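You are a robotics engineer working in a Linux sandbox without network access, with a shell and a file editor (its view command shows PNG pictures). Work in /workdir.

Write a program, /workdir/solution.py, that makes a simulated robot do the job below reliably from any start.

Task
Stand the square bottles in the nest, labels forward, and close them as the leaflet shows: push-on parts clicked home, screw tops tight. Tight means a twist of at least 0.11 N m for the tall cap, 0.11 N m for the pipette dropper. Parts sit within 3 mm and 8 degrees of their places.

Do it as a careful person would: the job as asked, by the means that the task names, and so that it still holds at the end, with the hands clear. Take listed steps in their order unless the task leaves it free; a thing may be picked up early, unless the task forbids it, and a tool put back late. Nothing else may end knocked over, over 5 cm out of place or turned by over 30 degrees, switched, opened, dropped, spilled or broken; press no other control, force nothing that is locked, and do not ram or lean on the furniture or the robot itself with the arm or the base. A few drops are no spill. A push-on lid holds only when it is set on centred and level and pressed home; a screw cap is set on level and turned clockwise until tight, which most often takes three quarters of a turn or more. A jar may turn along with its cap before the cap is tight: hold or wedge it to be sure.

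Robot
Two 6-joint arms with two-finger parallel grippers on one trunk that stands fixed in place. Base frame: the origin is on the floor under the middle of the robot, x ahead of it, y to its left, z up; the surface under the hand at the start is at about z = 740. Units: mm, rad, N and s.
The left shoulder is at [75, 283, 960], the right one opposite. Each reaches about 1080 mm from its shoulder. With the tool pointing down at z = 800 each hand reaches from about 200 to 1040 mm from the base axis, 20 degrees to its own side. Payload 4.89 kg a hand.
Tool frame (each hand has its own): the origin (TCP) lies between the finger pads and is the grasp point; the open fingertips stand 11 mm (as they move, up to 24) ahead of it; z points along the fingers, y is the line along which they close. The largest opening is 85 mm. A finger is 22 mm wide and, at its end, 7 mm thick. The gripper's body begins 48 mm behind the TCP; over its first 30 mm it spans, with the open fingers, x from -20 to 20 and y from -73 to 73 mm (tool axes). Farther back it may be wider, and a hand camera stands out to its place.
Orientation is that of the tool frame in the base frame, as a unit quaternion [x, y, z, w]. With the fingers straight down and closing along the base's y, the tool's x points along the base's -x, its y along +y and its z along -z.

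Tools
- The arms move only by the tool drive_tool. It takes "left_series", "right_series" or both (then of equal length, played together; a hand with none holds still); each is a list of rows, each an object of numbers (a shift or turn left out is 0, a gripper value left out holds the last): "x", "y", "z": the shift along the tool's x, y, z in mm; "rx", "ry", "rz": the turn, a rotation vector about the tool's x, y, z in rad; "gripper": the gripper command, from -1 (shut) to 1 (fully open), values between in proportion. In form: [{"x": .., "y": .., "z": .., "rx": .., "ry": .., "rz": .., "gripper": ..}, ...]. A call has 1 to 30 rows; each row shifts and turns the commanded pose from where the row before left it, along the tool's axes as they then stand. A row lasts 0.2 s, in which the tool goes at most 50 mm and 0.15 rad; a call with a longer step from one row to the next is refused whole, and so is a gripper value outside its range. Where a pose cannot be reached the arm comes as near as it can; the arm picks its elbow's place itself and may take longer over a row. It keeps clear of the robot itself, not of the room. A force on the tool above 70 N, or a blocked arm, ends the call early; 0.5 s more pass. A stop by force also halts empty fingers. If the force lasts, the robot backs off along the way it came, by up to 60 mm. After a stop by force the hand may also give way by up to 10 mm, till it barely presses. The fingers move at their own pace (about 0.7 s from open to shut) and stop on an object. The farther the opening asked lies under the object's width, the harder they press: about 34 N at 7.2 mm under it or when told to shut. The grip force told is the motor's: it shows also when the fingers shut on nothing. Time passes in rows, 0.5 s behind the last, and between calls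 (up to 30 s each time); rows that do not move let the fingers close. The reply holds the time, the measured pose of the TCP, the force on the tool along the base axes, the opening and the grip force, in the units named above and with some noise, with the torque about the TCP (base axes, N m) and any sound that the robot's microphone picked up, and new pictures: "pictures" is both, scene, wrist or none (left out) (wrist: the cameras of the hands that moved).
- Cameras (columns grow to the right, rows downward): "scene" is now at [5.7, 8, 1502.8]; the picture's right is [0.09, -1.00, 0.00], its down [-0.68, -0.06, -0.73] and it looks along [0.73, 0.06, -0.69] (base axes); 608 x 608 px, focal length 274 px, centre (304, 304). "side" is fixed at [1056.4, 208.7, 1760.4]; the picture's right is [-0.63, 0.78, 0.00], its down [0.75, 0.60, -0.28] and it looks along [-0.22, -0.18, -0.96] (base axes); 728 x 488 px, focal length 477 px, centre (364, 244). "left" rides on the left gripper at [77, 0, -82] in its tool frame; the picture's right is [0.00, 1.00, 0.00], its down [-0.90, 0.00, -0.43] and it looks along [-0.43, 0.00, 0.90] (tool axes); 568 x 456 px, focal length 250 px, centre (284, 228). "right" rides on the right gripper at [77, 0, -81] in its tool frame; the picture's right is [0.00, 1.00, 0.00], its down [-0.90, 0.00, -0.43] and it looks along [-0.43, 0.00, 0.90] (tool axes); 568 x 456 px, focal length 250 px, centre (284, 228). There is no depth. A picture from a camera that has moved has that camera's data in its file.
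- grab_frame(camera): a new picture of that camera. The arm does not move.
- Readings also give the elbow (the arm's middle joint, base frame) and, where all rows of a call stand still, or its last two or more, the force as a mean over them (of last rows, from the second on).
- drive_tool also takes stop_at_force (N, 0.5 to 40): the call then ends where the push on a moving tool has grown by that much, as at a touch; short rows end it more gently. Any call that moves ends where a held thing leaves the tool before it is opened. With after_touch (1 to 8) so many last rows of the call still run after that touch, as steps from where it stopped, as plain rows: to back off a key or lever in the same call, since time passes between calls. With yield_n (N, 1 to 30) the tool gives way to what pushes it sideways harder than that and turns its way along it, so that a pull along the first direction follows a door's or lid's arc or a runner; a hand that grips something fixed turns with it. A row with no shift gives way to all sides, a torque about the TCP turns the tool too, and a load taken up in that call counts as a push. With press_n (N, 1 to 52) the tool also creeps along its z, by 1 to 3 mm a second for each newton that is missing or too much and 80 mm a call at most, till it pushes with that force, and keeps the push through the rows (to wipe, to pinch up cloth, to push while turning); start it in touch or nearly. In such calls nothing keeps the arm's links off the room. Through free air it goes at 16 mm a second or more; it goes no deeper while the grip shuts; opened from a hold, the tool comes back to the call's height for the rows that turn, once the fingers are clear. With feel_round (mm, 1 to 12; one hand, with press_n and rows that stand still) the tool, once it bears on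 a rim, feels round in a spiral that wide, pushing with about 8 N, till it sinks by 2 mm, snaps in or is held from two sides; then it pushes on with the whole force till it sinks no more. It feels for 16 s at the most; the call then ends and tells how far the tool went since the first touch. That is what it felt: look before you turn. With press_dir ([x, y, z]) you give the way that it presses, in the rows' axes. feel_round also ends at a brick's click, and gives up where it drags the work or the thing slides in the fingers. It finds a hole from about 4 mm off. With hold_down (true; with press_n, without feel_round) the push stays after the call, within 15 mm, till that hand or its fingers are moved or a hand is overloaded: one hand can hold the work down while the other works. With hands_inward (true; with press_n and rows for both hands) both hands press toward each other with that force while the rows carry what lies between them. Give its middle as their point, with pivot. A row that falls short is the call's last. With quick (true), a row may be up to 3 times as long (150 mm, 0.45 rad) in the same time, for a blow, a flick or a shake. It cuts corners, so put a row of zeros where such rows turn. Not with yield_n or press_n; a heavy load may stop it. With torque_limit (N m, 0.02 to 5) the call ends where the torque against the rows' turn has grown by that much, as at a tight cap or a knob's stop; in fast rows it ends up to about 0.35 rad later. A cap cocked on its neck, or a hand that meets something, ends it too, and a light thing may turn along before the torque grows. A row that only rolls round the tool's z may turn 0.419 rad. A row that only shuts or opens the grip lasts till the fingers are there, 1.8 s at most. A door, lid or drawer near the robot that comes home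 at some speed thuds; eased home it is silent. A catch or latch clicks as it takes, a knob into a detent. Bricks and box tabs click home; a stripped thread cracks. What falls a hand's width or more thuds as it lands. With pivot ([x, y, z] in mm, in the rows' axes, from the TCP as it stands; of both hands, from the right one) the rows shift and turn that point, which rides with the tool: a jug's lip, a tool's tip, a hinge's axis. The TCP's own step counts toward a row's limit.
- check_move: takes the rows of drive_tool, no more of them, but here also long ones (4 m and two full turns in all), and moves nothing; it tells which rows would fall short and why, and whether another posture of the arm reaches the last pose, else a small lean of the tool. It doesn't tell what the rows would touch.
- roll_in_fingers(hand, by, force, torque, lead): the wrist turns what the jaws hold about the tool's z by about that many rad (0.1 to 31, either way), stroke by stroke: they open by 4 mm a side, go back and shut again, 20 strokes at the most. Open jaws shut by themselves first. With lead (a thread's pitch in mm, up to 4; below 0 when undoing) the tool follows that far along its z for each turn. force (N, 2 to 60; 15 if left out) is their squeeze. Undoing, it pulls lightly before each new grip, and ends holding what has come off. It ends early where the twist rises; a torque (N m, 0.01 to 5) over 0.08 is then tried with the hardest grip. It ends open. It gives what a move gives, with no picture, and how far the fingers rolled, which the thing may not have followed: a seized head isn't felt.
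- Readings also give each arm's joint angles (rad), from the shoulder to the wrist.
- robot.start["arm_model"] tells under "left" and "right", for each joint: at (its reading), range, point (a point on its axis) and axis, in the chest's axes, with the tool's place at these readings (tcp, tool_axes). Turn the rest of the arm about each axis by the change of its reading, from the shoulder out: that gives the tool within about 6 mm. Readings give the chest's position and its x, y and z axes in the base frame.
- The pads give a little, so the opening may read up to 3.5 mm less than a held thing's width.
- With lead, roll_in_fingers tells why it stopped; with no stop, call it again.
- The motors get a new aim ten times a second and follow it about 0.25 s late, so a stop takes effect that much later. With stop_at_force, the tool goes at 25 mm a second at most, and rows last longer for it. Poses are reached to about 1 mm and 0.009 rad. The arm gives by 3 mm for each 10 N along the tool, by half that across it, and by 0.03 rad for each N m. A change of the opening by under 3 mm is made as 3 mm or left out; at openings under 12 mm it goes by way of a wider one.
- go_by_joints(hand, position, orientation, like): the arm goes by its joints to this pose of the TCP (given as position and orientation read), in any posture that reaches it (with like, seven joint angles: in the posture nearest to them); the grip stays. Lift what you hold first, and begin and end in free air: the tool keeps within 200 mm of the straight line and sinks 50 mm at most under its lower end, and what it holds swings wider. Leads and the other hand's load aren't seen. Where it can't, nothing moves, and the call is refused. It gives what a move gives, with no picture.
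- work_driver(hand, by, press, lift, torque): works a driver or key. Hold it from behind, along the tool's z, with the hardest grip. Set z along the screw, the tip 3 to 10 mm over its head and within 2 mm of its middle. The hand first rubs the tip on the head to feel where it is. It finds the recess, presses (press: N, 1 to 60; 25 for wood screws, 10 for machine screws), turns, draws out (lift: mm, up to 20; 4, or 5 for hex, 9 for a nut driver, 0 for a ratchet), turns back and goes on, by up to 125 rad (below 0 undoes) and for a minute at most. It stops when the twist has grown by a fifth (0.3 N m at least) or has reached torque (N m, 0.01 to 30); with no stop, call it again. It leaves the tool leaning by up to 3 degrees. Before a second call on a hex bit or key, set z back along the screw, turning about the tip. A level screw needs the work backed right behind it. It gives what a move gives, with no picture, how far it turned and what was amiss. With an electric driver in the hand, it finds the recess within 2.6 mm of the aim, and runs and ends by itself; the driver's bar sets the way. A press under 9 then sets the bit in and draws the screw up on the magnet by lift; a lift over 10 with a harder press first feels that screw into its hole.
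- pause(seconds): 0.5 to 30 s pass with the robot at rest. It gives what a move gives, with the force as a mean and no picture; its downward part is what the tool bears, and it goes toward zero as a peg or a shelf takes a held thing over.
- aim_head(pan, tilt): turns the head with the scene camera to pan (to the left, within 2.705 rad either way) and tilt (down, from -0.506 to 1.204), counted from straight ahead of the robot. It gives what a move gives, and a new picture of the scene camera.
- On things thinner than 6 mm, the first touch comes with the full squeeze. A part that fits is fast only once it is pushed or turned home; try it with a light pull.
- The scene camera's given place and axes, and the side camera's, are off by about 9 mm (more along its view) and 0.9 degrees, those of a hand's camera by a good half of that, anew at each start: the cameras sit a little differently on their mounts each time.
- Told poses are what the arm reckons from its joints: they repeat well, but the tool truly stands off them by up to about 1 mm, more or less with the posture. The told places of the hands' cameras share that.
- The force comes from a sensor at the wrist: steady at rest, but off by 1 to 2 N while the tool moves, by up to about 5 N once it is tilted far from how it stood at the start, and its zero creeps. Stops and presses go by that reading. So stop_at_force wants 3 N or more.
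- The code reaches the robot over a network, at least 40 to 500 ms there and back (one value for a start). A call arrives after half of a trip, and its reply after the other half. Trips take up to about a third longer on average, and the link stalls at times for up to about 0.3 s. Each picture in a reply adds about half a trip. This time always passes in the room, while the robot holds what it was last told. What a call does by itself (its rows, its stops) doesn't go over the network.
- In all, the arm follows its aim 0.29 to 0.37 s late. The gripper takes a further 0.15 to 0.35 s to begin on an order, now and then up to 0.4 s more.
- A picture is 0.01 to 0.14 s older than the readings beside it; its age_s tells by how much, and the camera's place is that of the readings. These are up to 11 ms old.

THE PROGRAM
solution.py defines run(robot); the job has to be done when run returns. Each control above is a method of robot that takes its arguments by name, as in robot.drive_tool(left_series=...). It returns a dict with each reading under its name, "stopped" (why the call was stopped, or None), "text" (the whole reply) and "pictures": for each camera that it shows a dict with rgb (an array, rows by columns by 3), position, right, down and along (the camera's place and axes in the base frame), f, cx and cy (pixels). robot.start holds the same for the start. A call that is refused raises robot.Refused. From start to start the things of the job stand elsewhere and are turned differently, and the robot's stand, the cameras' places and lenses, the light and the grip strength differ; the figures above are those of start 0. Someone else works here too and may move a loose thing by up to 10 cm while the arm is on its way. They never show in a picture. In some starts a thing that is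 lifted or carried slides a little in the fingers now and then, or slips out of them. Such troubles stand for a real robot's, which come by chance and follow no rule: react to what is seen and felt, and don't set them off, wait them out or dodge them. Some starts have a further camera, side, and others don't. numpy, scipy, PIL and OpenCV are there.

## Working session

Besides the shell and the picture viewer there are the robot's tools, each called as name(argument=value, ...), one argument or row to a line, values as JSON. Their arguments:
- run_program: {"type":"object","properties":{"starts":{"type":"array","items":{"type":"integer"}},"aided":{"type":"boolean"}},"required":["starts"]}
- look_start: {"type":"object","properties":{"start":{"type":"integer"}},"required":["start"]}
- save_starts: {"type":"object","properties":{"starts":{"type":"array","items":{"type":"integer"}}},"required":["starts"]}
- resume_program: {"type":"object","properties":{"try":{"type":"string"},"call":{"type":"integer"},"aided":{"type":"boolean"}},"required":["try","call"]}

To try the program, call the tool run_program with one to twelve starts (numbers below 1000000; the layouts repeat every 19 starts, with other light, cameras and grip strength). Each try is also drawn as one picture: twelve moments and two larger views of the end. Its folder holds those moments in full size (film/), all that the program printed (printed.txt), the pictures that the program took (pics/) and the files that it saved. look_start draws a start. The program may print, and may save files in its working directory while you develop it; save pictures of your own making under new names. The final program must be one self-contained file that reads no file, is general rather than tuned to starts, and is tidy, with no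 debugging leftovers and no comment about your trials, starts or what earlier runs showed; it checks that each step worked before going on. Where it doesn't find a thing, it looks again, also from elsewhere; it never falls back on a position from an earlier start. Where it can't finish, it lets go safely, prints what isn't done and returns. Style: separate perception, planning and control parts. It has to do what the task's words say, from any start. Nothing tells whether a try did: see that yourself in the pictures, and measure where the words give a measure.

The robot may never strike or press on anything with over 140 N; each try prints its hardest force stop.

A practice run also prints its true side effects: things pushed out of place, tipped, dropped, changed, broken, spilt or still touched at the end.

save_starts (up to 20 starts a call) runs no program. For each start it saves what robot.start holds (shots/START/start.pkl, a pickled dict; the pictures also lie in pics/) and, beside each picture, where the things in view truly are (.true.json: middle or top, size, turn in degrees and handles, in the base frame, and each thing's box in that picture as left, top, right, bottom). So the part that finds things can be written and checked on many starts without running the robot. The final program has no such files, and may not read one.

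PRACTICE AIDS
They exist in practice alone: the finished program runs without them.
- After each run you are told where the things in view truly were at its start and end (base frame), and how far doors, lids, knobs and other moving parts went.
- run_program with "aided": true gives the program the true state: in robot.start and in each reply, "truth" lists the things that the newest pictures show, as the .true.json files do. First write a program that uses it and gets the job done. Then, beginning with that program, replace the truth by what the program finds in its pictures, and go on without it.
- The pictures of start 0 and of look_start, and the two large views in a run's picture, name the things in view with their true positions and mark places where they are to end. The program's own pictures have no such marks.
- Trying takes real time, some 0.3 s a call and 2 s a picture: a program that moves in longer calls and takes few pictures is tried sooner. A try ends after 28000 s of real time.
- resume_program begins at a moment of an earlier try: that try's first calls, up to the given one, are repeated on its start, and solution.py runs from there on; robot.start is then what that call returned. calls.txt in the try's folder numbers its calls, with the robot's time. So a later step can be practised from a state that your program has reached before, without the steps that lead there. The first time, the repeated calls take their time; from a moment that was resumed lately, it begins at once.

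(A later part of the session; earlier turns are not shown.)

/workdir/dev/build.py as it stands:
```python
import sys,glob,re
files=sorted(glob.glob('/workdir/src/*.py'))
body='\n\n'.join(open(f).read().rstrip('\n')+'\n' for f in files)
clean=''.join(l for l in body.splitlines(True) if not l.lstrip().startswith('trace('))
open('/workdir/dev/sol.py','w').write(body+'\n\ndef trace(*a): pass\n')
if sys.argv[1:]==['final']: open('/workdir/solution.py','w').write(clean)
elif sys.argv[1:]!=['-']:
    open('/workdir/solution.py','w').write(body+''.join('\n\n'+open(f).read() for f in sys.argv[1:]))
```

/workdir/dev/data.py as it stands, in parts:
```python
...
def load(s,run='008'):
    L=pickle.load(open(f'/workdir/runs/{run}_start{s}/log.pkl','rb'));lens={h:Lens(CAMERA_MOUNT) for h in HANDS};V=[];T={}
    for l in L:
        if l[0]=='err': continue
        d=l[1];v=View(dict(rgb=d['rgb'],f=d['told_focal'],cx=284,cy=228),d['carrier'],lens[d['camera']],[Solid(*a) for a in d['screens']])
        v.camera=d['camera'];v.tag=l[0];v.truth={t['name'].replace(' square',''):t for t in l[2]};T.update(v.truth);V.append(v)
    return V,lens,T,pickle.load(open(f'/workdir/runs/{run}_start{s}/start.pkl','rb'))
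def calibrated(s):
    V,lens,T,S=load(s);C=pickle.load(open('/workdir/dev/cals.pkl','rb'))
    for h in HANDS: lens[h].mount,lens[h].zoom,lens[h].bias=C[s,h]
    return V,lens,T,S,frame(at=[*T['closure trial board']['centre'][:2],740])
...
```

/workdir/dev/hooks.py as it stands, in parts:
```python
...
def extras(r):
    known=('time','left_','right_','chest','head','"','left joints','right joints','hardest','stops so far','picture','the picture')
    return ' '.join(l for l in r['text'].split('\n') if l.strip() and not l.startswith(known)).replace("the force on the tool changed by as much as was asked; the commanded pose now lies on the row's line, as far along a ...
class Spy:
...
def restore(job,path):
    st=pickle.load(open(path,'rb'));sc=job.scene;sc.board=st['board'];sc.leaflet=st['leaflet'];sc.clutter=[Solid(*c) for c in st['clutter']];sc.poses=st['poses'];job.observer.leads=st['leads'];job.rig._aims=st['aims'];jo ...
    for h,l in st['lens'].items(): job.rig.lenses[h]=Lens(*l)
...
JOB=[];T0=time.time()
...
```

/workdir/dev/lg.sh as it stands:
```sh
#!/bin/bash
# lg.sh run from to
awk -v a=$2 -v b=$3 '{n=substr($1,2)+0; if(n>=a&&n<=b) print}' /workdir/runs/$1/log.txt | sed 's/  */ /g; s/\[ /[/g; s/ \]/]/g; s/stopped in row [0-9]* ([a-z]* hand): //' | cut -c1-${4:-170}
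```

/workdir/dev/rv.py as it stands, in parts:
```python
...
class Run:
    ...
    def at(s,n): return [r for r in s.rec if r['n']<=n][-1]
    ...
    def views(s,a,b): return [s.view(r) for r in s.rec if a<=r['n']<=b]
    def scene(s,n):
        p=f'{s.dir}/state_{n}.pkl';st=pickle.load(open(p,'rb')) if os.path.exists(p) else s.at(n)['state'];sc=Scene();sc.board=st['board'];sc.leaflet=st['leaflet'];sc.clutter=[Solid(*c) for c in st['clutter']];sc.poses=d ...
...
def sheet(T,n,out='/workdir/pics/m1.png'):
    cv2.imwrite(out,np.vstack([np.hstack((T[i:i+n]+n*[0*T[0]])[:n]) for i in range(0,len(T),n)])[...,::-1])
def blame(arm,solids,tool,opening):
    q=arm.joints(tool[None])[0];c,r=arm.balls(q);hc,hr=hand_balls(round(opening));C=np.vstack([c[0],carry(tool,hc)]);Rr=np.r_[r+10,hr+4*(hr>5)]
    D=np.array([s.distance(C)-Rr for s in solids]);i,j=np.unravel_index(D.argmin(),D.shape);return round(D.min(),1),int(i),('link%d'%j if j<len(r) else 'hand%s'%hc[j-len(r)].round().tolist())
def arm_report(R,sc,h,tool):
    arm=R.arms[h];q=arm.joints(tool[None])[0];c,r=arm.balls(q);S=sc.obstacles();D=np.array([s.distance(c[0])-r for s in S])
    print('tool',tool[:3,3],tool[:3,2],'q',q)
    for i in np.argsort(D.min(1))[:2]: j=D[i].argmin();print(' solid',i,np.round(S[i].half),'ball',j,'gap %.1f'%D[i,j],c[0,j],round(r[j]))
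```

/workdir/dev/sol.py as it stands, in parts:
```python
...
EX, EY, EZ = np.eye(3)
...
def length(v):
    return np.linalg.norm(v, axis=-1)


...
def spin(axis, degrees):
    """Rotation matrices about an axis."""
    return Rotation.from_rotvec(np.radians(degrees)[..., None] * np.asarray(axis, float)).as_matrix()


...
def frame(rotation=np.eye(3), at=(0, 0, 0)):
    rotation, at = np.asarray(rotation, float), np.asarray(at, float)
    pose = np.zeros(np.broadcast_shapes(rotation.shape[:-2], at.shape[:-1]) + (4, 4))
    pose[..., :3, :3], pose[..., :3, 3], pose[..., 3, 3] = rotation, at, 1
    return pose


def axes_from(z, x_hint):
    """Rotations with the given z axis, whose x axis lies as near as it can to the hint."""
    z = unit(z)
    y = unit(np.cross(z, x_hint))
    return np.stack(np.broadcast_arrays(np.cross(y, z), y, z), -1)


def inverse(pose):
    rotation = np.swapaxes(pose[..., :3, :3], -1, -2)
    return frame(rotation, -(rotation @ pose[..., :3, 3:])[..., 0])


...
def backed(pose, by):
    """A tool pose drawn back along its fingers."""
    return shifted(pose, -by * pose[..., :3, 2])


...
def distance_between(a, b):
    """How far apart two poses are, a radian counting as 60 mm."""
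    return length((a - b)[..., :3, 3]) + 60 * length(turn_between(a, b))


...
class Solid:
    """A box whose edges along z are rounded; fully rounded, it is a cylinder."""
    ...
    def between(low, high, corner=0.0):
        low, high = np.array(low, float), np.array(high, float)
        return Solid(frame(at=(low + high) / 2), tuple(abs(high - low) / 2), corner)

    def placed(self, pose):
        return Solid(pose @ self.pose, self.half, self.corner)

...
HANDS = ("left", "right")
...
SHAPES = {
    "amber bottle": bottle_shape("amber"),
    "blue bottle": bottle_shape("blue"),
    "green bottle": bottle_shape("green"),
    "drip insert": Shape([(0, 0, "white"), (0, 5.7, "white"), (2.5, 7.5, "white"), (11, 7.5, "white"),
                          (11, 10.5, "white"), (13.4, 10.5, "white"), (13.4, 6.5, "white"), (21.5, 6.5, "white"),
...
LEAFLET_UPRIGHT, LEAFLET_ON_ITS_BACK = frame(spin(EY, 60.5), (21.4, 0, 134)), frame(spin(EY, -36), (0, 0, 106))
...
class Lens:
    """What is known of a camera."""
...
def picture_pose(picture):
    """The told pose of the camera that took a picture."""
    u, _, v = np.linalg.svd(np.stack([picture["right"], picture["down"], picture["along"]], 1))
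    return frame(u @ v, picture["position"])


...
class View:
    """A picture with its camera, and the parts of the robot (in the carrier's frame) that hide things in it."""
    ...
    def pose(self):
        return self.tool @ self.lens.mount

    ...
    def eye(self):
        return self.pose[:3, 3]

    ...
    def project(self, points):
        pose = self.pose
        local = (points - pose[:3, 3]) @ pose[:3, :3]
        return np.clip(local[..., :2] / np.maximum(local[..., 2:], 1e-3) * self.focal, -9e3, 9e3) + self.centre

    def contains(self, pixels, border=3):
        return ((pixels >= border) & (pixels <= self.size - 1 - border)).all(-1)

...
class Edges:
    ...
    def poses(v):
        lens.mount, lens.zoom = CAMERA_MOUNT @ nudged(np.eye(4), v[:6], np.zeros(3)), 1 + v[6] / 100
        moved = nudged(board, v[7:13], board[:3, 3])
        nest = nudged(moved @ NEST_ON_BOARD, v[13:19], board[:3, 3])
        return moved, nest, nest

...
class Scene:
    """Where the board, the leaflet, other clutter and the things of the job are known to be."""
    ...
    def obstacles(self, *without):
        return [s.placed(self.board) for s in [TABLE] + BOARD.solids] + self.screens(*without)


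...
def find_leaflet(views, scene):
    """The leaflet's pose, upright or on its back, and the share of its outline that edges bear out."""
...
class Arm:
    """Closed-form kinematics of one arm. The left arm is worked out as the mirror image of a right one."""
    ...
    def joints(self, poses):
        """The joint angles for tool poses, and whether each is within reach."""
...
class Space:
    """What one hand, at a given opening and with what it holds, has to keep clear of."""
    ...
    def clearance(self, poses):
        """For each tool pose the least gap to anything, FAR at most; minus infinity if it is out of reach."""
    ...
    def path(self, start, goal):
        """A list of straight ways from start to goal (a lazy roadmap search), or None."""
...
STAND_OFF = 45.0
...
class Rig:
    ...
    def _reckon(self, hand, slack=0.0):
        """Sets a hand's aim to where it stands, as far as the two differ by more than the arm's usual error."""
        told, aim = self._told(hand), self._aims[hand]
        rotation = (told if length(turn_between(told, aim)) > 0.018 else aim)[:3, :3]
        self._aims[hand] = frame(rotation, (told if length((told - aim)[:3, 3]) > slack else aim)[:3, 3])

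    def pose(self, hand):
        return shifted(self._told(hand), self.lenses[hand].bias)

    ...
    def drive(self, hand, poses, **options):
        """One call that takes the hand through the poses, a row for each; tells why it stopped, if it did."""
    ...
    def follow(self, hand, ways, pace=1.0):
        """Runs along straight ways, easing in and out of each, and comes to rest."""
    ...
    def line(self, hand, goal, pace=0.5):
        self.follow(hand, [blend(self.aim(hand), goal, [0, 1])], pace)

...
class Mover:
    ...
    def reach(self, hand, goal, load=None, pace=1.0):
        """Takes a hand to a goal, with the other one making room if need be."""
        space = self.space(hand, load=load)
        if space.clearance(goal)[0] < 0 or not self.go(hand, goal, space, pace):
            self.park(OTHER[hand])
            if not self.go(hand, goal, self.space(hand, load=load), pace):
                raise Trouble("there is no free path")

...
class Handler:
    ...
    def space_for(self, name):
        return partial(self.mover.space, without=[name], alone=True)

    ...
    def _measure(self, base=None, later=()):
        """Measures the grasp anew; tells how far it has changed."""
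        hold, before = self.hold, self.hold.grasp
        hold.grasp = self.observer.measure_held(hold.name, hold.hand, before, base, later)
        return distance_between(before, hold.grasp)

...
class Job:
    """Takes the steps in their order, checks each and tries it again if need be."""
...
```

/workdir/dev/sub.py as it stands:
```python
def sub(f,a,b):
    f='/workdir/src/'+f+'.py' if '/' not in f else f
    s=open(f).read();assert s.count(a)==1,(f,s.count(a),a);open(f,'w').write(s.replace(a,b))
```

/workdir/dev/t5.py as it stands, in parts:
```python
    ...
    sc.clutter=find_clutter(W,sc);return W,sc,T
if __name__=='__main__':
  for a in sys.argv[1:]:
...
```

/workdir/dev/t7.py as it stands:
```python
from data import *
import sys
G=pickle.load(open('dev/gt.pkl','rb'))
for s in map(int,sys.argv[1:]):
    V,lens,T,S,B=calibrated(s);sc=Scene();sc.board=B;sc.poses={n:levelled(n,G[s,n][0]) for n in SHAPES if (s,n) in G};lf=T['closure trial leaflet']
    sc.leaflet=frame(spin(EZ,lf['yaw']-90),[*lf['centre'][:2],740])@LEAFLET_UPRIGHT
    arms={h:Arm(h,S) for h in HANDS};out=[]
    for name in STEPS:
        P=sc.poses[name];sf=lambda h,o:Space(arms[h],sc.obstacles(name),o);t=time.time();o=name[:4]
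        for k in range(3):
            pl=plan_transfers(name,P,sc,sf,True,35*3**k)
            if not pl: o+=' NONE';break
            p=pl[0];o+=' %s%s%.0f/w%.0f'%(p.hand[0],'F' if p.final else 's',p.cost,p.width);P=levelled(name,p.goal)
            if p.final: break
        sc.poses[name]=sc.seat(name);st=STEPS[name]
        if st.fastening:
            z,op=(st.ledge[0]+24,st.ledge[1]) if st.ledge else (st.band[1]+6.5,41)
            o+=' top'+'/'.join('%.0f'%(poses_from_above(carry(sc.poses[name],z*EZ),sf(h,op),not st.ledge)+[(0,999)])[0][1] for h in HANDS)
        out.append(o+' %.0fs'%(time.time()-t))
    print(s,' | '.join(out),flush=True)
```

View /workdir/pics/m1.png

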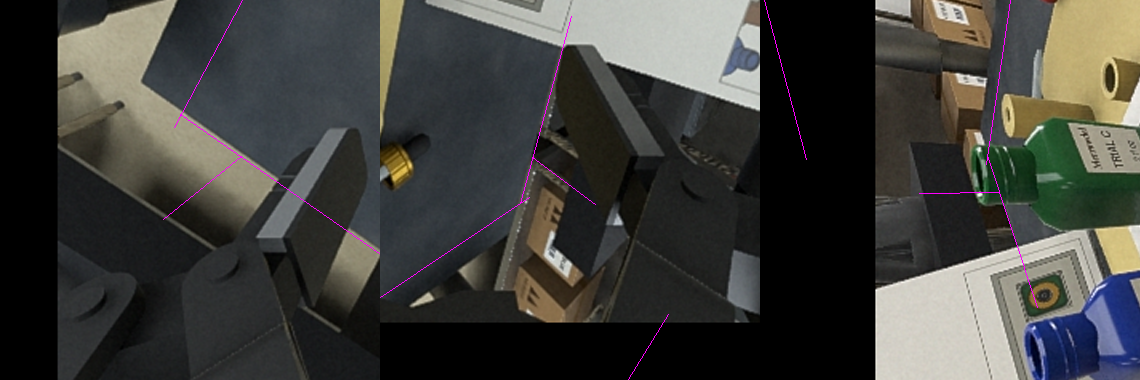

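```bash
cd /workdir; export OMP_NUM_THREADS=1; rm -f pics/m1.png; cat > /tmp/q.py <<'EOF'
import sys;sys.path.insert(0,'/workdir/dev')
from rv import *
T=[]
for s,cam in ((0,'scene'),(17,'scene'),(0,'side')):
    S=pickle.load(open(f'/workdir/shots/{s}/start.pkl','rb'));p=S['pictures'][cam];v=View(p,np.eye(4),Lens(picture_pose(p)));im=np.clip(v.rgb*1.5,0,255).astype(np.uint8)
    for x in (200,250,300):
        q=v.project(np.array([(x,y,797.) for y in np.arange(-600,601,50)])).astype(int)
        for a in q: cv2.circle(im,tuple(map(int,a)),1,(255,0,255),-1)
    T.append(im[300:608,:608] if cam=='scene' else im[:308,:608])
sheet(T,2)
EOF
python3 /tmp/q.py
```

```text
(no output)
```

View /workdir/pics/m1.png

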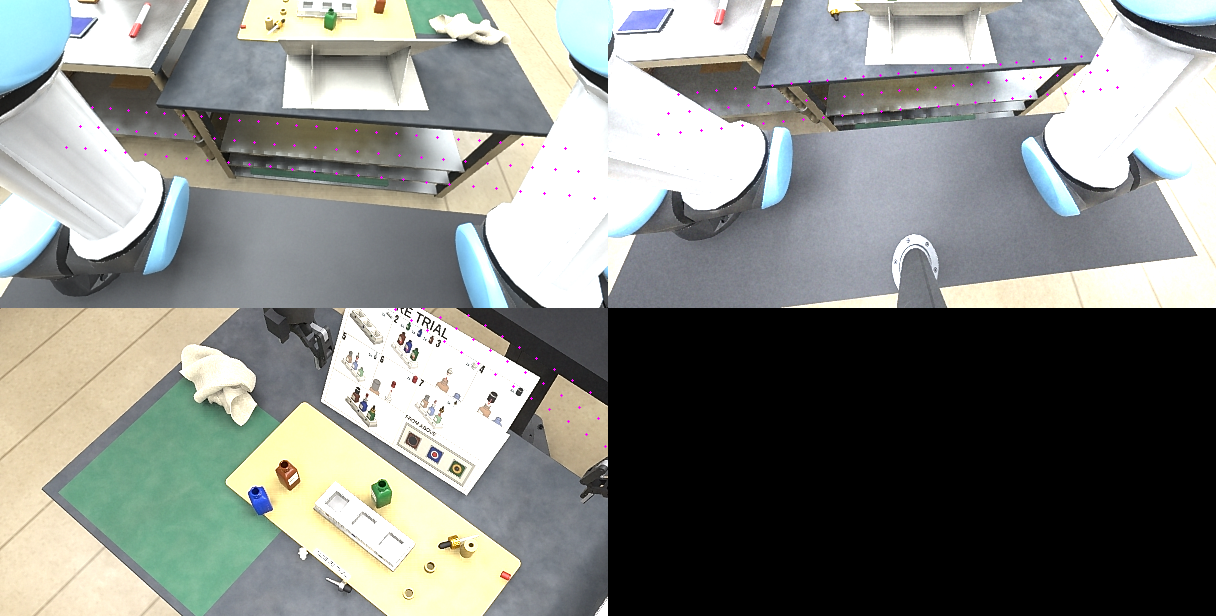

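```bash
cd /workdir; cat > dev/x9.py <<'EOF'
def run(robot):
    job=Job(Spy(robot));JOB.append(job);rig=job.rig;aims=dict(rig._aims)
    restore(job,'/workdir/runs/020_start55/state_42.pkl');rig._aims=aims;job.scene.poses.pop('pipette dropper')
    f=open('/workdir/runs/020_start55/views.pkl','rb')
    while True:
        r=pickle.load(f)
        if r['n']==344: break
    t=r['tools']['left'];job.mover.reach('left',t)
    for k in range(1,24):
        rig.drive('left',3*[backed(t,-2*k)]);x=extras(rig.reply)
        if 'leant' in x: print(k,x,rig.reply['left_joint angles'],rig.reply['left_position'],rig.reply['left_elbow'],rig.arms['left'].joints(rig.pose('left'))[0].round(3).tolist());break
    robot.aim_head(pan=0.75,tilt=1.0);rig.line('left',t)
EOF
ls runs/020_start55/state_4*.pkl | head -2; python3 dev/build.py dev/hooks.py dev/x9.py
```

```text
runs/020_start55/state_42.pkl
```

run_program(
  starts=[55],
  aided=true,
)

```text
start 55: the program ran to its end; ended at 49 s after 24 calls; force stops 0; side effects: none; picture: runs/021_start55/film.png
truly, at the start (base frame, mm): amber square bottle middle [919.0, -183.0, 758.0], turned -177.0 degrees; blue square bottle middle [797.0, -336.0, 791.0], turned 114.0 degrees; green square bottle middle [622.0, 19.0, 791.0], turned -118.0 degrees; drip insert middle [813.0, -40.0, 759.0], turned 30.0 degrees; tall cap middle [778.0, 234.0, 764.0], turned -80.0 degrees; pour spout middle [894.0, -106.0, 752.0], turned 142.0 degrees; dust cap middle [681.0, 256.0, 755.0], turned 82.0 degrees; pipette dropper middle [578.0, 235.0, 754.0], turned 110.0 degrees; marker pen middle [500.0, 510.0, 909.0], turned -170.0 degrees; stapler arm middle [740.0, 508.0, 941.0], turned to -0.0 degrees (shut 0.0,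 open 9.0); stapler middle [740.0, 510.0, 916.0], turned -100.0 degrees; closure trial leaflet middle [448.0, -98.0, 873.0], turned 86.0 degrees; ink pad middle [460.0, 700.0, 907.0], turned -90.0 degrees; PACKED stamp middle [580.0, 730.0, 935.0], turned -90.0 degrees; tape dispenser middle [950.0, 500.0, 936.0], turned -90.0 degrees; bottle nest middle [740.0, -60.0, 766.0], turned 90.0 degrees
truly, at the end (base frame, mm): amber square bottle middle [919.0, -183.0, 758.0], turned -177.0 degrees; blue square bottle middle [797.0, -336.0, 791.0], turned 114.0 degrees; green square bottle middle [622.0, 19.0, 791.0], turned -118.0 degrees; drip insert middle [813.0, -40.0, 759.0], turned 30.0 degrees; tall cap middle [778.0, 234.0, 764.0], turned -80.0 degrees; pour spout middle [894.0, -106.0, 752.0], turned 142.0 degrees; dust cap middle [681.0, 256.0, 755.0], turned 82.0 degrees; pipette dropper middle [578.0, 235.0, 754.0], turned 110.0 degrees; closure trial leaflet middle [448.0, -98.0, 873.0], turned 86.0 degrees; marker pen middle [500.0, 510.0, 909.0], turned -170.0 degrees; closure trial board middle [720.0, -60.0, 770.0], turned 90.0 degrees; bottle nest middle [740.0, -60.0, 766.0], turned 90.0 degrees; stapler middle [740.0, 510.0, 916.0], turned -100.0 degrees; stapler arm middle [740.0, 508.0, 941.0], turned to -0.0 degrees (shut 0.0, open 9.0); cheesecloth middle [670.0, -559.0, 768.0], its own corners [[686.0, -541.0, 749.0], [727.0, -451.0, 744.0], [694.0, -624.0, 770.0], [630.0, -708.0, 741.0]], 21% lying open
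truly, parts that move: stapler arm turns from 0 (shut) to 9 (open) degrees: -0 at the start, -0 to -0 on the way, -0 at the end
20 the left forearm leant on something, up to 27 N [0.456, 0.99, 0.0, 2.33, 4.211, 2.25, -2.677] [512.6, 217.8, 767.8] [376.1, 258.1, 1194.0] [0.458, 0.989, 2.331, 4.212, 2.251, -2.676]
```

```bash
cd /workdir; export OMP_NUM_THREADS=1; rm -f pics/m1.png; cat > /tmp/q.py <<'EOF'
import sys;sys.path.insert(0,'/workdir/dev')
from rv import *
import json
R=Run('020_start55');sc=R.scene(344);t=backed(R.at(344)['tools']['left'],-39);arm_report(R,sc,'left',t)
f=sorted(glob.glob('runs/021_start55/pics/*scene.png'))[-1];im=cv2.imread(f)[...,::-1].copy();print(open(f[:-3]+'json').read()[:400])
sheet([cv2.resize(im[100:450,130:480],None,fx=2,fy=2,interpolation=cv2.INTER_CUBIC)],1)
EOF
python3 /tmp/q.py
```

```text
tool [511.94 217.32 766.9 ] [ 0.82  0.3  -0.49] q [[ 0.46  0.99  2.33  4.22  2.25 -2.68]]
 solid 7 [660. 374. 182.] ball 8 gap 15.1 [332.78 327.79 806.75] 49
 solid 0 [410. 570. 100.] ball 8 gap 18.8 [332.78 327.79 806.75] 49
{"position": [-30.8, 51.5, 1481.9], "right": [0.6818, -0.7315, 0.0001], "down": [-0.6158, -0.574, -0.5398], "along": [0.3949, 0.368, -0.8418], "f": 302.1, "cx": 304.0, "cy": 304.0, "age_s": 0.039}
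```

View /workdir/pics/m1.png

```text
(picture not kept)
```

```bash
cd /workdir; cat > /tmp/p.py <<'EOF'
import sys;sys.path.insert(0,'/workdir/dev')
from sub import sub
sub('d1_paths','elbow + b * inward, 49, 66, 11)','elbow + b * inward, 68, 66, 11)')
sub('d1_paths','74, 70, 8)','79, 76, 8)')
sub('d1_paths','''        own = length(hand[:, self.camera_balls, None] - links[:, None, 5:30]) - link_radii[5:30]
''','''        own = length(hand[:, self.camera_balls, None] - links[:, None, 5:30]) - link_radii[5:30].clip(0, 52)
''')
sub('d1_paths','''        return np.minimum(3 * (own.min((1, 2)) - 22), gaps)''','''        for posture in self.arm.barred:
            gaps = np.minimum(gaps, 400 * length((q - posture)[:, :3]) - 35)
        return np.minimum(3 * (own.min((1, 2)) - 22), gaps)''')
sub('d1_paths','''        self.limits[4, 0] = np.pi - self.limits[4, 1]
''','''        self.limits[4, 0] = np.pi - self.limits[4, 1]
        self.barred = []  # postures at which the arm has met something
''')
sub('e_control','''        if self.reply["stopped"]:
            self._reckon(hand)
        return self.reply["stopped"]''','''        stopped = self.reply["stopped"]
        if stopped:
            self._reckon(hand)
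        if "leant on" in self.reply["text"] or stopped and not options and "left the tool" not in stopped:
            self.arms[hand].barred.append(self.posture(hand))
        return stopped''')
sub('e_control','''    def balls(self, hand, later=()):''','''    def posture(self, hand):
        return np.delete(self.reply[hand + "_joint angles"], 2)

    def balls(self, hand, later=()):''')
sub('e_control','''q[0] = np.delete(self.reply[hand + "_joint angles"], 2)''','''q[0] = self.posture(hand)''')
sub('e_control','''        """Takes a hand to a goal; tells whether there was a free path."""''','''        """Takes a hand to a goal, or a little way back if it meets something; tells whether there was a path."""''')
sub('e_control','''        if ways:
            self.rig.follow(hand, ways, pace)
        return bool(ways)''','''        if not ways:
            return False
        touches = len(self.rig.arms[hand].barred)
        try:
            self.rig.follow(hand, ways, pace)
        except Trouble:
            if len(self.rig.arms[hand].barred) > touches:
                poses = np.concatenate(ways)
                self.rig.line(hand, poses[max(distance_between(self.rig.pose(hand), poses).argmin() - 5, 0)])
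            raise
        return True''')
sub('f2_handler','''            if self._measure(base, [goal @ hold.grasp, backed(goal @ hold.grasp, STAND_OFF)]) > 7:
''','''            change = self._measure(base, [goal @ hold.grasp, backed(goal @ hold.grasp, STAND_OFF)])
            if change > 7 or self.space_for(hold.name)(hold.hand).clearance(seat @ hold.grasp)[0] < -4:
''')
EOF
python3 /tmp/p.py; python3 dev/build.py dev/hooks.py; export OMP_NUM_THREADS=1; (python3 dev/t7.py 0 1 3 5 > /tmp/a.txt 2>&1 & python3 dev/t7.py 6 9 10 13 14 > /tmp/b.txt 2>&1; wait); cat /tmp/a.txt /tmp/b.txt | sed 's/\/w[0-9]*//g; s/ top[-0-9/]*//g; s/ [0-9]*s |/ |/g'; bash dev/lg.sh 020_start48 214 232
```

```text
0 ambe rF-3 | blue rF-2 | gree lF-0 | drip rs127 rF23 | tall ls64 rF1 | pour ls125 rF13 | dust ls102 rF31 | pipe lF39 4s
1 ambe rs114 rF12 | blue rs53 rF-2 | gree rF2 | drip rs43 rF24 | tall lF9 | pour lF21 | dust ls86 rF30 | pipe ls87 rF14 5s
3 ambe rF-3 | blue rF1 | gree lF-1 | drip rs74 rF35 | tall lF-4 | pour ls108 rF11 | dust ls88 rF33 | pipe ls74 rF14 4s
5 ambe rF9 | blue rF10 | gree lF-1 | drip rs47 rF35 | tall lF1 | pour lF18 | dust rs103 rF34 | pipe lF47 3s
6 ambe rF-6 | blue rF-5 | gree rF-0 | drip rs41 rF28 | tall lF2 | pour rs39 rF6 | dust ls109 rF35 | pipe rs68 rF11 5s
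9 ambe rF-4 | blue rs47 rF-5 | gree rF-3 | drip rs57 rF22 | tall rF5 | pour rs246 rF1 | dust rs65 rF33 | pipe lF24 1s
10 ambe rF-6 | blue rF2 | gree lF0 | drip ls45 rF35 | tall lF-1 | pour rF19 | dust ls59 rF34 | pipe ls61 rF12 4s
13 ambe rF-6 | blue rs123 rs116 rF-3 | gree rF4 | drip ls60 rF37 | tall lF1 | pour ls70 rF12 | dust lF53 | pipe ls64 rF11 4s
14 ambe rs52 rF-5 | blue rF-0 | gree lF3 | drip rs97 rF29 | tall lF6 | pour NONE | dust ls109 rF47 | pipe ls134 lF43 2s
#214 seen pour n1 s0.28 at [791.7 -64.2 760.5] tilt 102 d [-2.5 2.1 0.1] 16° err [0.7 2.8 -0.5] 90
#216 seen pour n1 s0.35 at [791.3 -66.5 760.3] tilt 92 d [-0.4 -2.3 -0.2] 14° err [0.3 0.5 -0.7] 90
#216 plan right final lean 20 waist [-2.7 0. 15.8] w 25/40 c18 goal [691. 40. 833.] z [0.3 0.2 -0.9]
#219 pre pour n1 s0.50 at [791.2 -66.4 760.5] tilt 92 d [-0.1 0.1 0.2] 0° err [0.2 0.6 -0.5] 90
#222 met [2.7 -10.8 4.2]: F [-1. -0.3 2.5] w 39.5 | touch
#223 TROUBLE the fingers met something on the way in @ ['pick', '_close_in']
#223 BEGIN pour spout real 691 cpu 46 sim 716
#225 seen pour n1 s0.34 at [791.2 -65.6 760.3] tilt 92 d [-0.2 0.9 0.1] 0° err [0.2 1.4 -0.7] 90
#227 seen pour n1 s0.34 at [791.1 -66.1 760.7] tilt 92 d [-0.1 -0.5 0.4] 0° err [0.1 0.9 -0.3] 90
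#227 plan right final lean 45 waist [-2.7 0. 15.8] w 25/40 c20 goal [691. 40. 833.] z [0.4 0.6 -0.7]
#229 pre pour n1 s0.52 at [791.3 -66.4 760.4] tilt 92 d [0.3 -0.3 -0.3] 1° err [0.3 0.6 -0.6] 90
#232 shut [-0.4 -0.1 0.6]: F [-0.7 -2.8 0.9] w 24.4 | 
```

```bash
cd /workdir; export OMP_NUM_THREADS=1; rm -f pics/m1.png; cat > /tmp/q.py <<'EOF'
import sys;sys.path.insert(0,'/workdir/dev')
from rv import *
from data import calibrated
T=[]
for s in (7,15):
    V,lens,Tr,S,B=calibrated(s);sc=Scene();sc.board=B;P,sup=find_leaflet(V[:24],sc);print(s,B[:3,3],sup,'\n',inverse(B)@P);pickle.dump(P,open(f'dev/leaf{s}.pkl','wb'))
    for n,t in Tr.items():
        if n in SHAPES or 'leaflet' in n: print('  ',n,np.array(t['centre'])-B[:3,3],t['yaw'],t['tilt'])
    p=S['pictures']['scene'];v=View(p,np.eye(4),Lens(picture_pose(p)));c=v.project(P[:3,3]);k=2.2;T.append(cv2.warpAffine(v.rgb,np.array([[k,0,200-k*c[0]],[0,k,160-k*c[1]]]),(400,320),flags=cv2.INTER_CUBIC))
    W=sorted([v for v in V if v.contains(v.project(P[:3,3]),60)],key=lambda v:-v.eye[2])
    T+=[cv2.resize(v.rgb,(400,320),interpolation=cv2.INTER_AREA) for v in (W[0],W[-1])]
sheet(T,3)
EOF
python3 /tmp/q.py
```

```text
7 [670. -10. 740.] 0.8270426084423294 
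 [[  0.15  -0.99  -0.09 141.7 ]
 [  0.85   0.17  -0.49 251.11]
 [  0.5   -0.     0.87 114.83]
 [  0.     0.     0.     1.  ]]
   amber bottle [  48. -166.   51.] 5.0 0
   blue bottle [ 127. -184.   51.] -97.0 0
   green bottle [ -75. -209.   51.] -8.0 0
   drip insert [178.  52.  11.] 25.0 70
   tall cap [  9. 281.  24.] -69.0 0
   pour spout [159. 103.  12.] -113.0 90
   dust cap [-150.  256.    8.] -87.0 90
   closure trial leaflet [142. 251.  95.] 170.0 91
   pipette dropper [117. 204.  22.] 154.0 90
15 [670. -60. 740.] 0.7263043273456902 
 [[ -0.09  -0.99   0.06 127.22]
 [  0.8   -0.11  -0.59 269.07]
 [  0.59  -0.     0.8  100.25]
 [  0.     0.     0.     1.  ]]
   amber bottle [  -9. -391.   20.] -114.0 88
   blue bottle [ 121. -313.   51.] -130.0 0
   green bottle [ -64. -253.   51.] -71.0 0
   tall cap [-60. 270.  24.] 60.0 0
   pour spout [ 227. -164.   13.] -31.0 90
   closure trial leaflet [127. 271.  80.] -174.0 97
```

View /workdir/pics/m1.png

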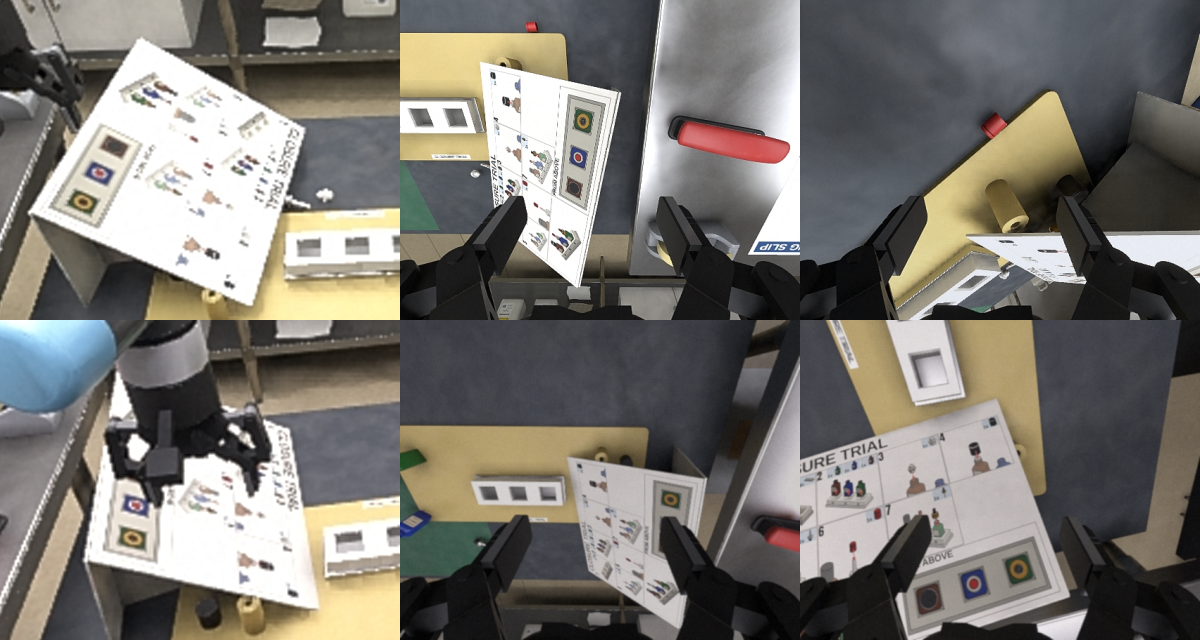

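```bash
cd /workdir; export OMP_NUM_THREADS=1; cat > dev/t10.py <<'EOF'
from rv import *
from data import calibrated
U=inverse(LEAFLET_UPRIGHT)
PL=[Solid.between((-152,-210,-3),(152,210,1)),Solid.between((-97,-210,0),(96,210,4)).placed(U)]
def grasp(x,a,side,depth=14):
    z=spin(EZ,-a)@-EY;R=axes_from(z,side*np.cross(EZ,z));return frame(R,np.array([x,210-depth,-1])-8*z)
if __name__=='__main__':
  for s in (7,15):
    V,lens,Tr,S,B=calibrated(s);sc=Scene();sc.board=B;P=pickle.load(open(f'dev/leaf{s}.pkl','rb'))
    for h in HANDS:
      arm=Arm(h,S);sol_=sc.obstacles()+[p.placed(P) for p in PL];sp=Space(arm,sol_,22)
      for side in (1,-1):
        print(s,h,side)
        for x in (0,50,100):
            out=[]
            for a in (0,20,30,40,50,60):
                t=P@grasp(x,a,side);g=sp.clearance(t)[0];out.append('   --      ' if not np.isfinite(g) else '%4.0f %d%-5s'%(g,*[(b[1],b[2][:1]+b[2][4:].replace('.0','').replace(' ','')[:14]) for b in [blame(arm,sol_,t,22)]][0]))
            print('  x',x,*out)
EOF
python3 dev/t10.py
```

```text
7 left 1
  x 0    --       -153 7l8    -148 7l8    -120 7l8       --        -67 8l8   
  x 50    --       -150 7l19   -127 7l8     -84 7l8       --        -33 8h[0,0,-169]
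  x 100    --       -131 7l19    -97 7l8       --        -36 8h[0,0,-142]  -31 8h[0,0,-115]
7 left -1
  x 0    --       -153 7l8    -148 7l8    -120 7l8     -89 8l19    -67 8l8   
  x 50    --       -150 7l19   -127 7l8     -84 7l8     -77 8l19    -33 8h[0,0,-169]
  x 100    --       -131 7l19    -97 7l8     -76 8l19    -36 8h[0,0,-142]  -31 8h[0,0,-115]
7 right 1
  x 0    --          --          --          --          --          --      
  x 50    --          --          --          --          --          --      
  x 100    --          --          --          --          --          --      
7 right -1
  x 0    --          --          --          --          --          --      
  x 50    --          --          --          --          --          --      
  x 100    --          --          --          --          --          --      
15 left 1
  x 0    --        -90 7l8    -124 7l8    -138 7l8    -111 7l8     -90 8l9   
  x 50    --       -130 7l8    -134 7l8    -107 7l8     -78 7l8     -88 8l19  
  x 100    --       -131 7l8    -103 7l8     -75 7l8     -56 8l19    -52 8l19  
15 left -1
  x 0    --        -90 7l8    -124 7l8    -138 7l8    -111 7l8     -90 8l9   
  x 50    --       -130 7l8    -134 7l8    -107 7l8     -78 7l8     -88 8l19  
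  x 100    --       -131 7l8    -103 7l8     -75 7l8     -56 8l19    -52 8l19  
15 right 1
  x 0  -99 0l0     -35 0l0       6 10h[12,19,-20]   -9 10h[82,5,-98]  -21 10h[82,5,-98]  -24 10h[58,0,-108]
  x 50  -70 0l0      -3 0l0       --          5 10h[12,19,-20]    5 10h[12,18,-34]   -4 10h[8,0,-62]
  x 100  -40 0l0       5 11h[7,-36,-26]    --         -5 11h[7,-36,-26]  -10 11h[7,-36,-26]    --      
15 right -1
  x 0  -99 0l0     -80 0l0     -63 10h[-12,-19,-20]   -0 10h[-12,-19,-20]    5 10h[-12,-18,-34]   -4 10h[-8,0,-62]
  x 50  -70 0l0     -88 0l0     -58 10h[-12,-19,-20]    5 10h[-12,-19,-20]    5 10h[-12,-18,-34]   -4 10h[-8,0,-62]
  x 100  -40 0l0     -93 11h[-7,36,-26]  -52 11h[-7,36,-26]   -5 11h[-7,36,-26]  -10 11h[-7,36,-26]    --      
```

```bash
cd /workdir
cat > /tmp/p.py <<'EOF'
import sys;sys.path.insert(0,'/workdir/dev')
from sub import sub
sub('d1_paths','''        self.barred = []  # postures at which the arm has met something
''','''        self.flip = 1     # -1 with the wrist turned over
        self.barred = []  # postures at which the arm has met something

    def flipped(self):
        """The same arm with its wrist in the other of its two postures."""
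        arm = copy.deepcopy(self)
        arm.flip, arm.limits[4] = -self.flip, -self.limits[4, ::-1]
        return arm
''')
sub('d1_paths','np.arctan2(hand[..., 0, 2], hand[..., 2, 2])','np.arctan2(self.flip * hand[..., 0, 2], self.flip * hand[..., 2, 2])')
sub('d1_paths','''lift + elbow - pitch, np.arccos(np.clip(-hand[..., 1, 2], -1, 1)),
                      np.arctan2(-hand[..., 1, 0], hand[..., 1, 1])], -1)''','''lift + elbow - pitch, self.flip * np.arccos(np.clip(-hand[..., 1, 2], -1, 1)),
                      np.arctan2(-self.flip * hand[..., 1, 0], self.flip * hand[..., 1, 1])], -1)''')
EOF
python3 /tmp/p.py; python3 dev/build.py -; export OMP_NUM_THREADS=1; sed -i 's/arm=Arm(h,S);/arm=Arm(h,S).flipped();/; s/for a in (0,20,30,40,50,60)/for a in (-30,-20,-10,0,10,20)/; s/for x in (0,50,100)/for x in (30,60,90)/; s/depth=14/depth=20/' dev/t10.py; python3 dev/t10.py
```

```text
7 left 1
  x 30  -40 7l8     -57 7l8     -79 8l8     -61 8l8     -40 8l8     -33 7h[0,0,-283]
  x 60  -59 7l8     -67 8l8     -68 8l8     -46 8l8     -26 7h[0,0,-283]  -33 8h[0,0,-283]
  x 90  -56 8l8     -76 8l8     -53 8l8     -31 8l19    -33 7l4     -55 8h[0,0,-283]
7 left -1
  x 30  -40 7l8     -57 7l8     -79 8l8     -61 8l8     -40 8l8     -33 7h[0,0,-283]
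  x 60  -59 7l8     -67 8l8     -68 8l8     -46 8l8     -26 7h[0,0,-283]  -33 8h[0,0,-283]
  x 90  -56 8l8     -76 8l8     -53 8l8     -31 8l19    -33 7l4     -55 8h[0,0,-283]
7 right 1
  x 30    5 0h[0,0,-283]    6 10h[-12,19,-20]    6 10h[-12,19,-20]    --          --          --      
  x 60    5 10h[-12,-19,-20]    6 10h[-12,-19,-20]    6 10h[-12,-19,-20]    --          --          --      
  x 90    5 10h[-12,19,-20]    6 10h[-12,-19,-20]    --          --          --          --      
7 right -1
  x 30   -8 6h[82,5,-98]    6 10h[12,-19,-20]    6 10h[12,-19,-20]    --          --          --      
  x 60    5 10h[12,19,-20]    6 10h[12,19,-20]    6 10h[12,19,-20]    --          --          --      
  x 90    5 10h[12,-19,-20]    6 10h[12,19,-20]    --          --          --          --      
15 left 1
  x 30  -36 0h[0,0,-283]    4 10h[-12,19,-20]    2 7l8     -11 7l8     -30 8l8     -25 8l8   
  x 60  -25 0h[0,0,-283]    3 7l8     -12 7l8     -25 8l8     -29 8l8      -7 8l8   
  x 90  -11 7l8     -15 7l8     -20 8l8     -32 8l8     -12 8l8       6 10h[12,19,-20]
15 left -1
  x 30  -21 0h[0,0,-283]    6 10h[12,-19,-20]    2 7l8     -11 7l8     -30 8l8     -25 8l8   
  x 60   -7 6h[82,5,-98]    3 7l8     -12 7l8     -25 8l8     -29 8l8      -7 8l8   
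  x 90   -1 6h[82,5,-98]  -15 7l8     -20 8l8     -32 8l8     -12 8l8       6 10h[-12,-19,-20]
15 right 1
  x 30  -21 0h[0,0,-283]    6 10h[-12,19,-20]    6 10h[-12,19,-20]    7 10h[-12,19,-20]    6 10h[12,19,-20]    6 10h[12,19,-20]
  x 60   -3 0h[0,0,-283]    6 10h[-12,19,-20]    6 10h[-12,19,-20]    7 10h[-12,19,-20]    6 10h[12,19,-20]    6 10h[12,19,-20]
  x 90    5 10h[-12,19,-20]    6 10h[-12,19,-20]    6 10h[-12,19,-20]    7 10h[-12,19,-20]    6 10h[12,19,-20]    --      
15 right -1
  x 30  -21 0h[0,0,-283]    6 10h[12,-19,-20]    6 10h[12,-19,-20]    7 10h[12,-19,-20]    6 10h[-12,-19,-20]    6 10h[-12,-19,-20]
  x 60   -7 6h[82,5,-98]    6 10h[12,-19,-20]    6 10h[12,-19,-20]    7 10h[12,-19,-20]    6 10h[-12,-19,-20]    6 10h[-12,-19,-20]
  x 90   -1 6h[82,5,-98]    6 10h[12,-19,-20]    6 10h[12,-19,-20]    7 10h[12,-19,-20]    6 10h[-12,-19,-20]    --      
```

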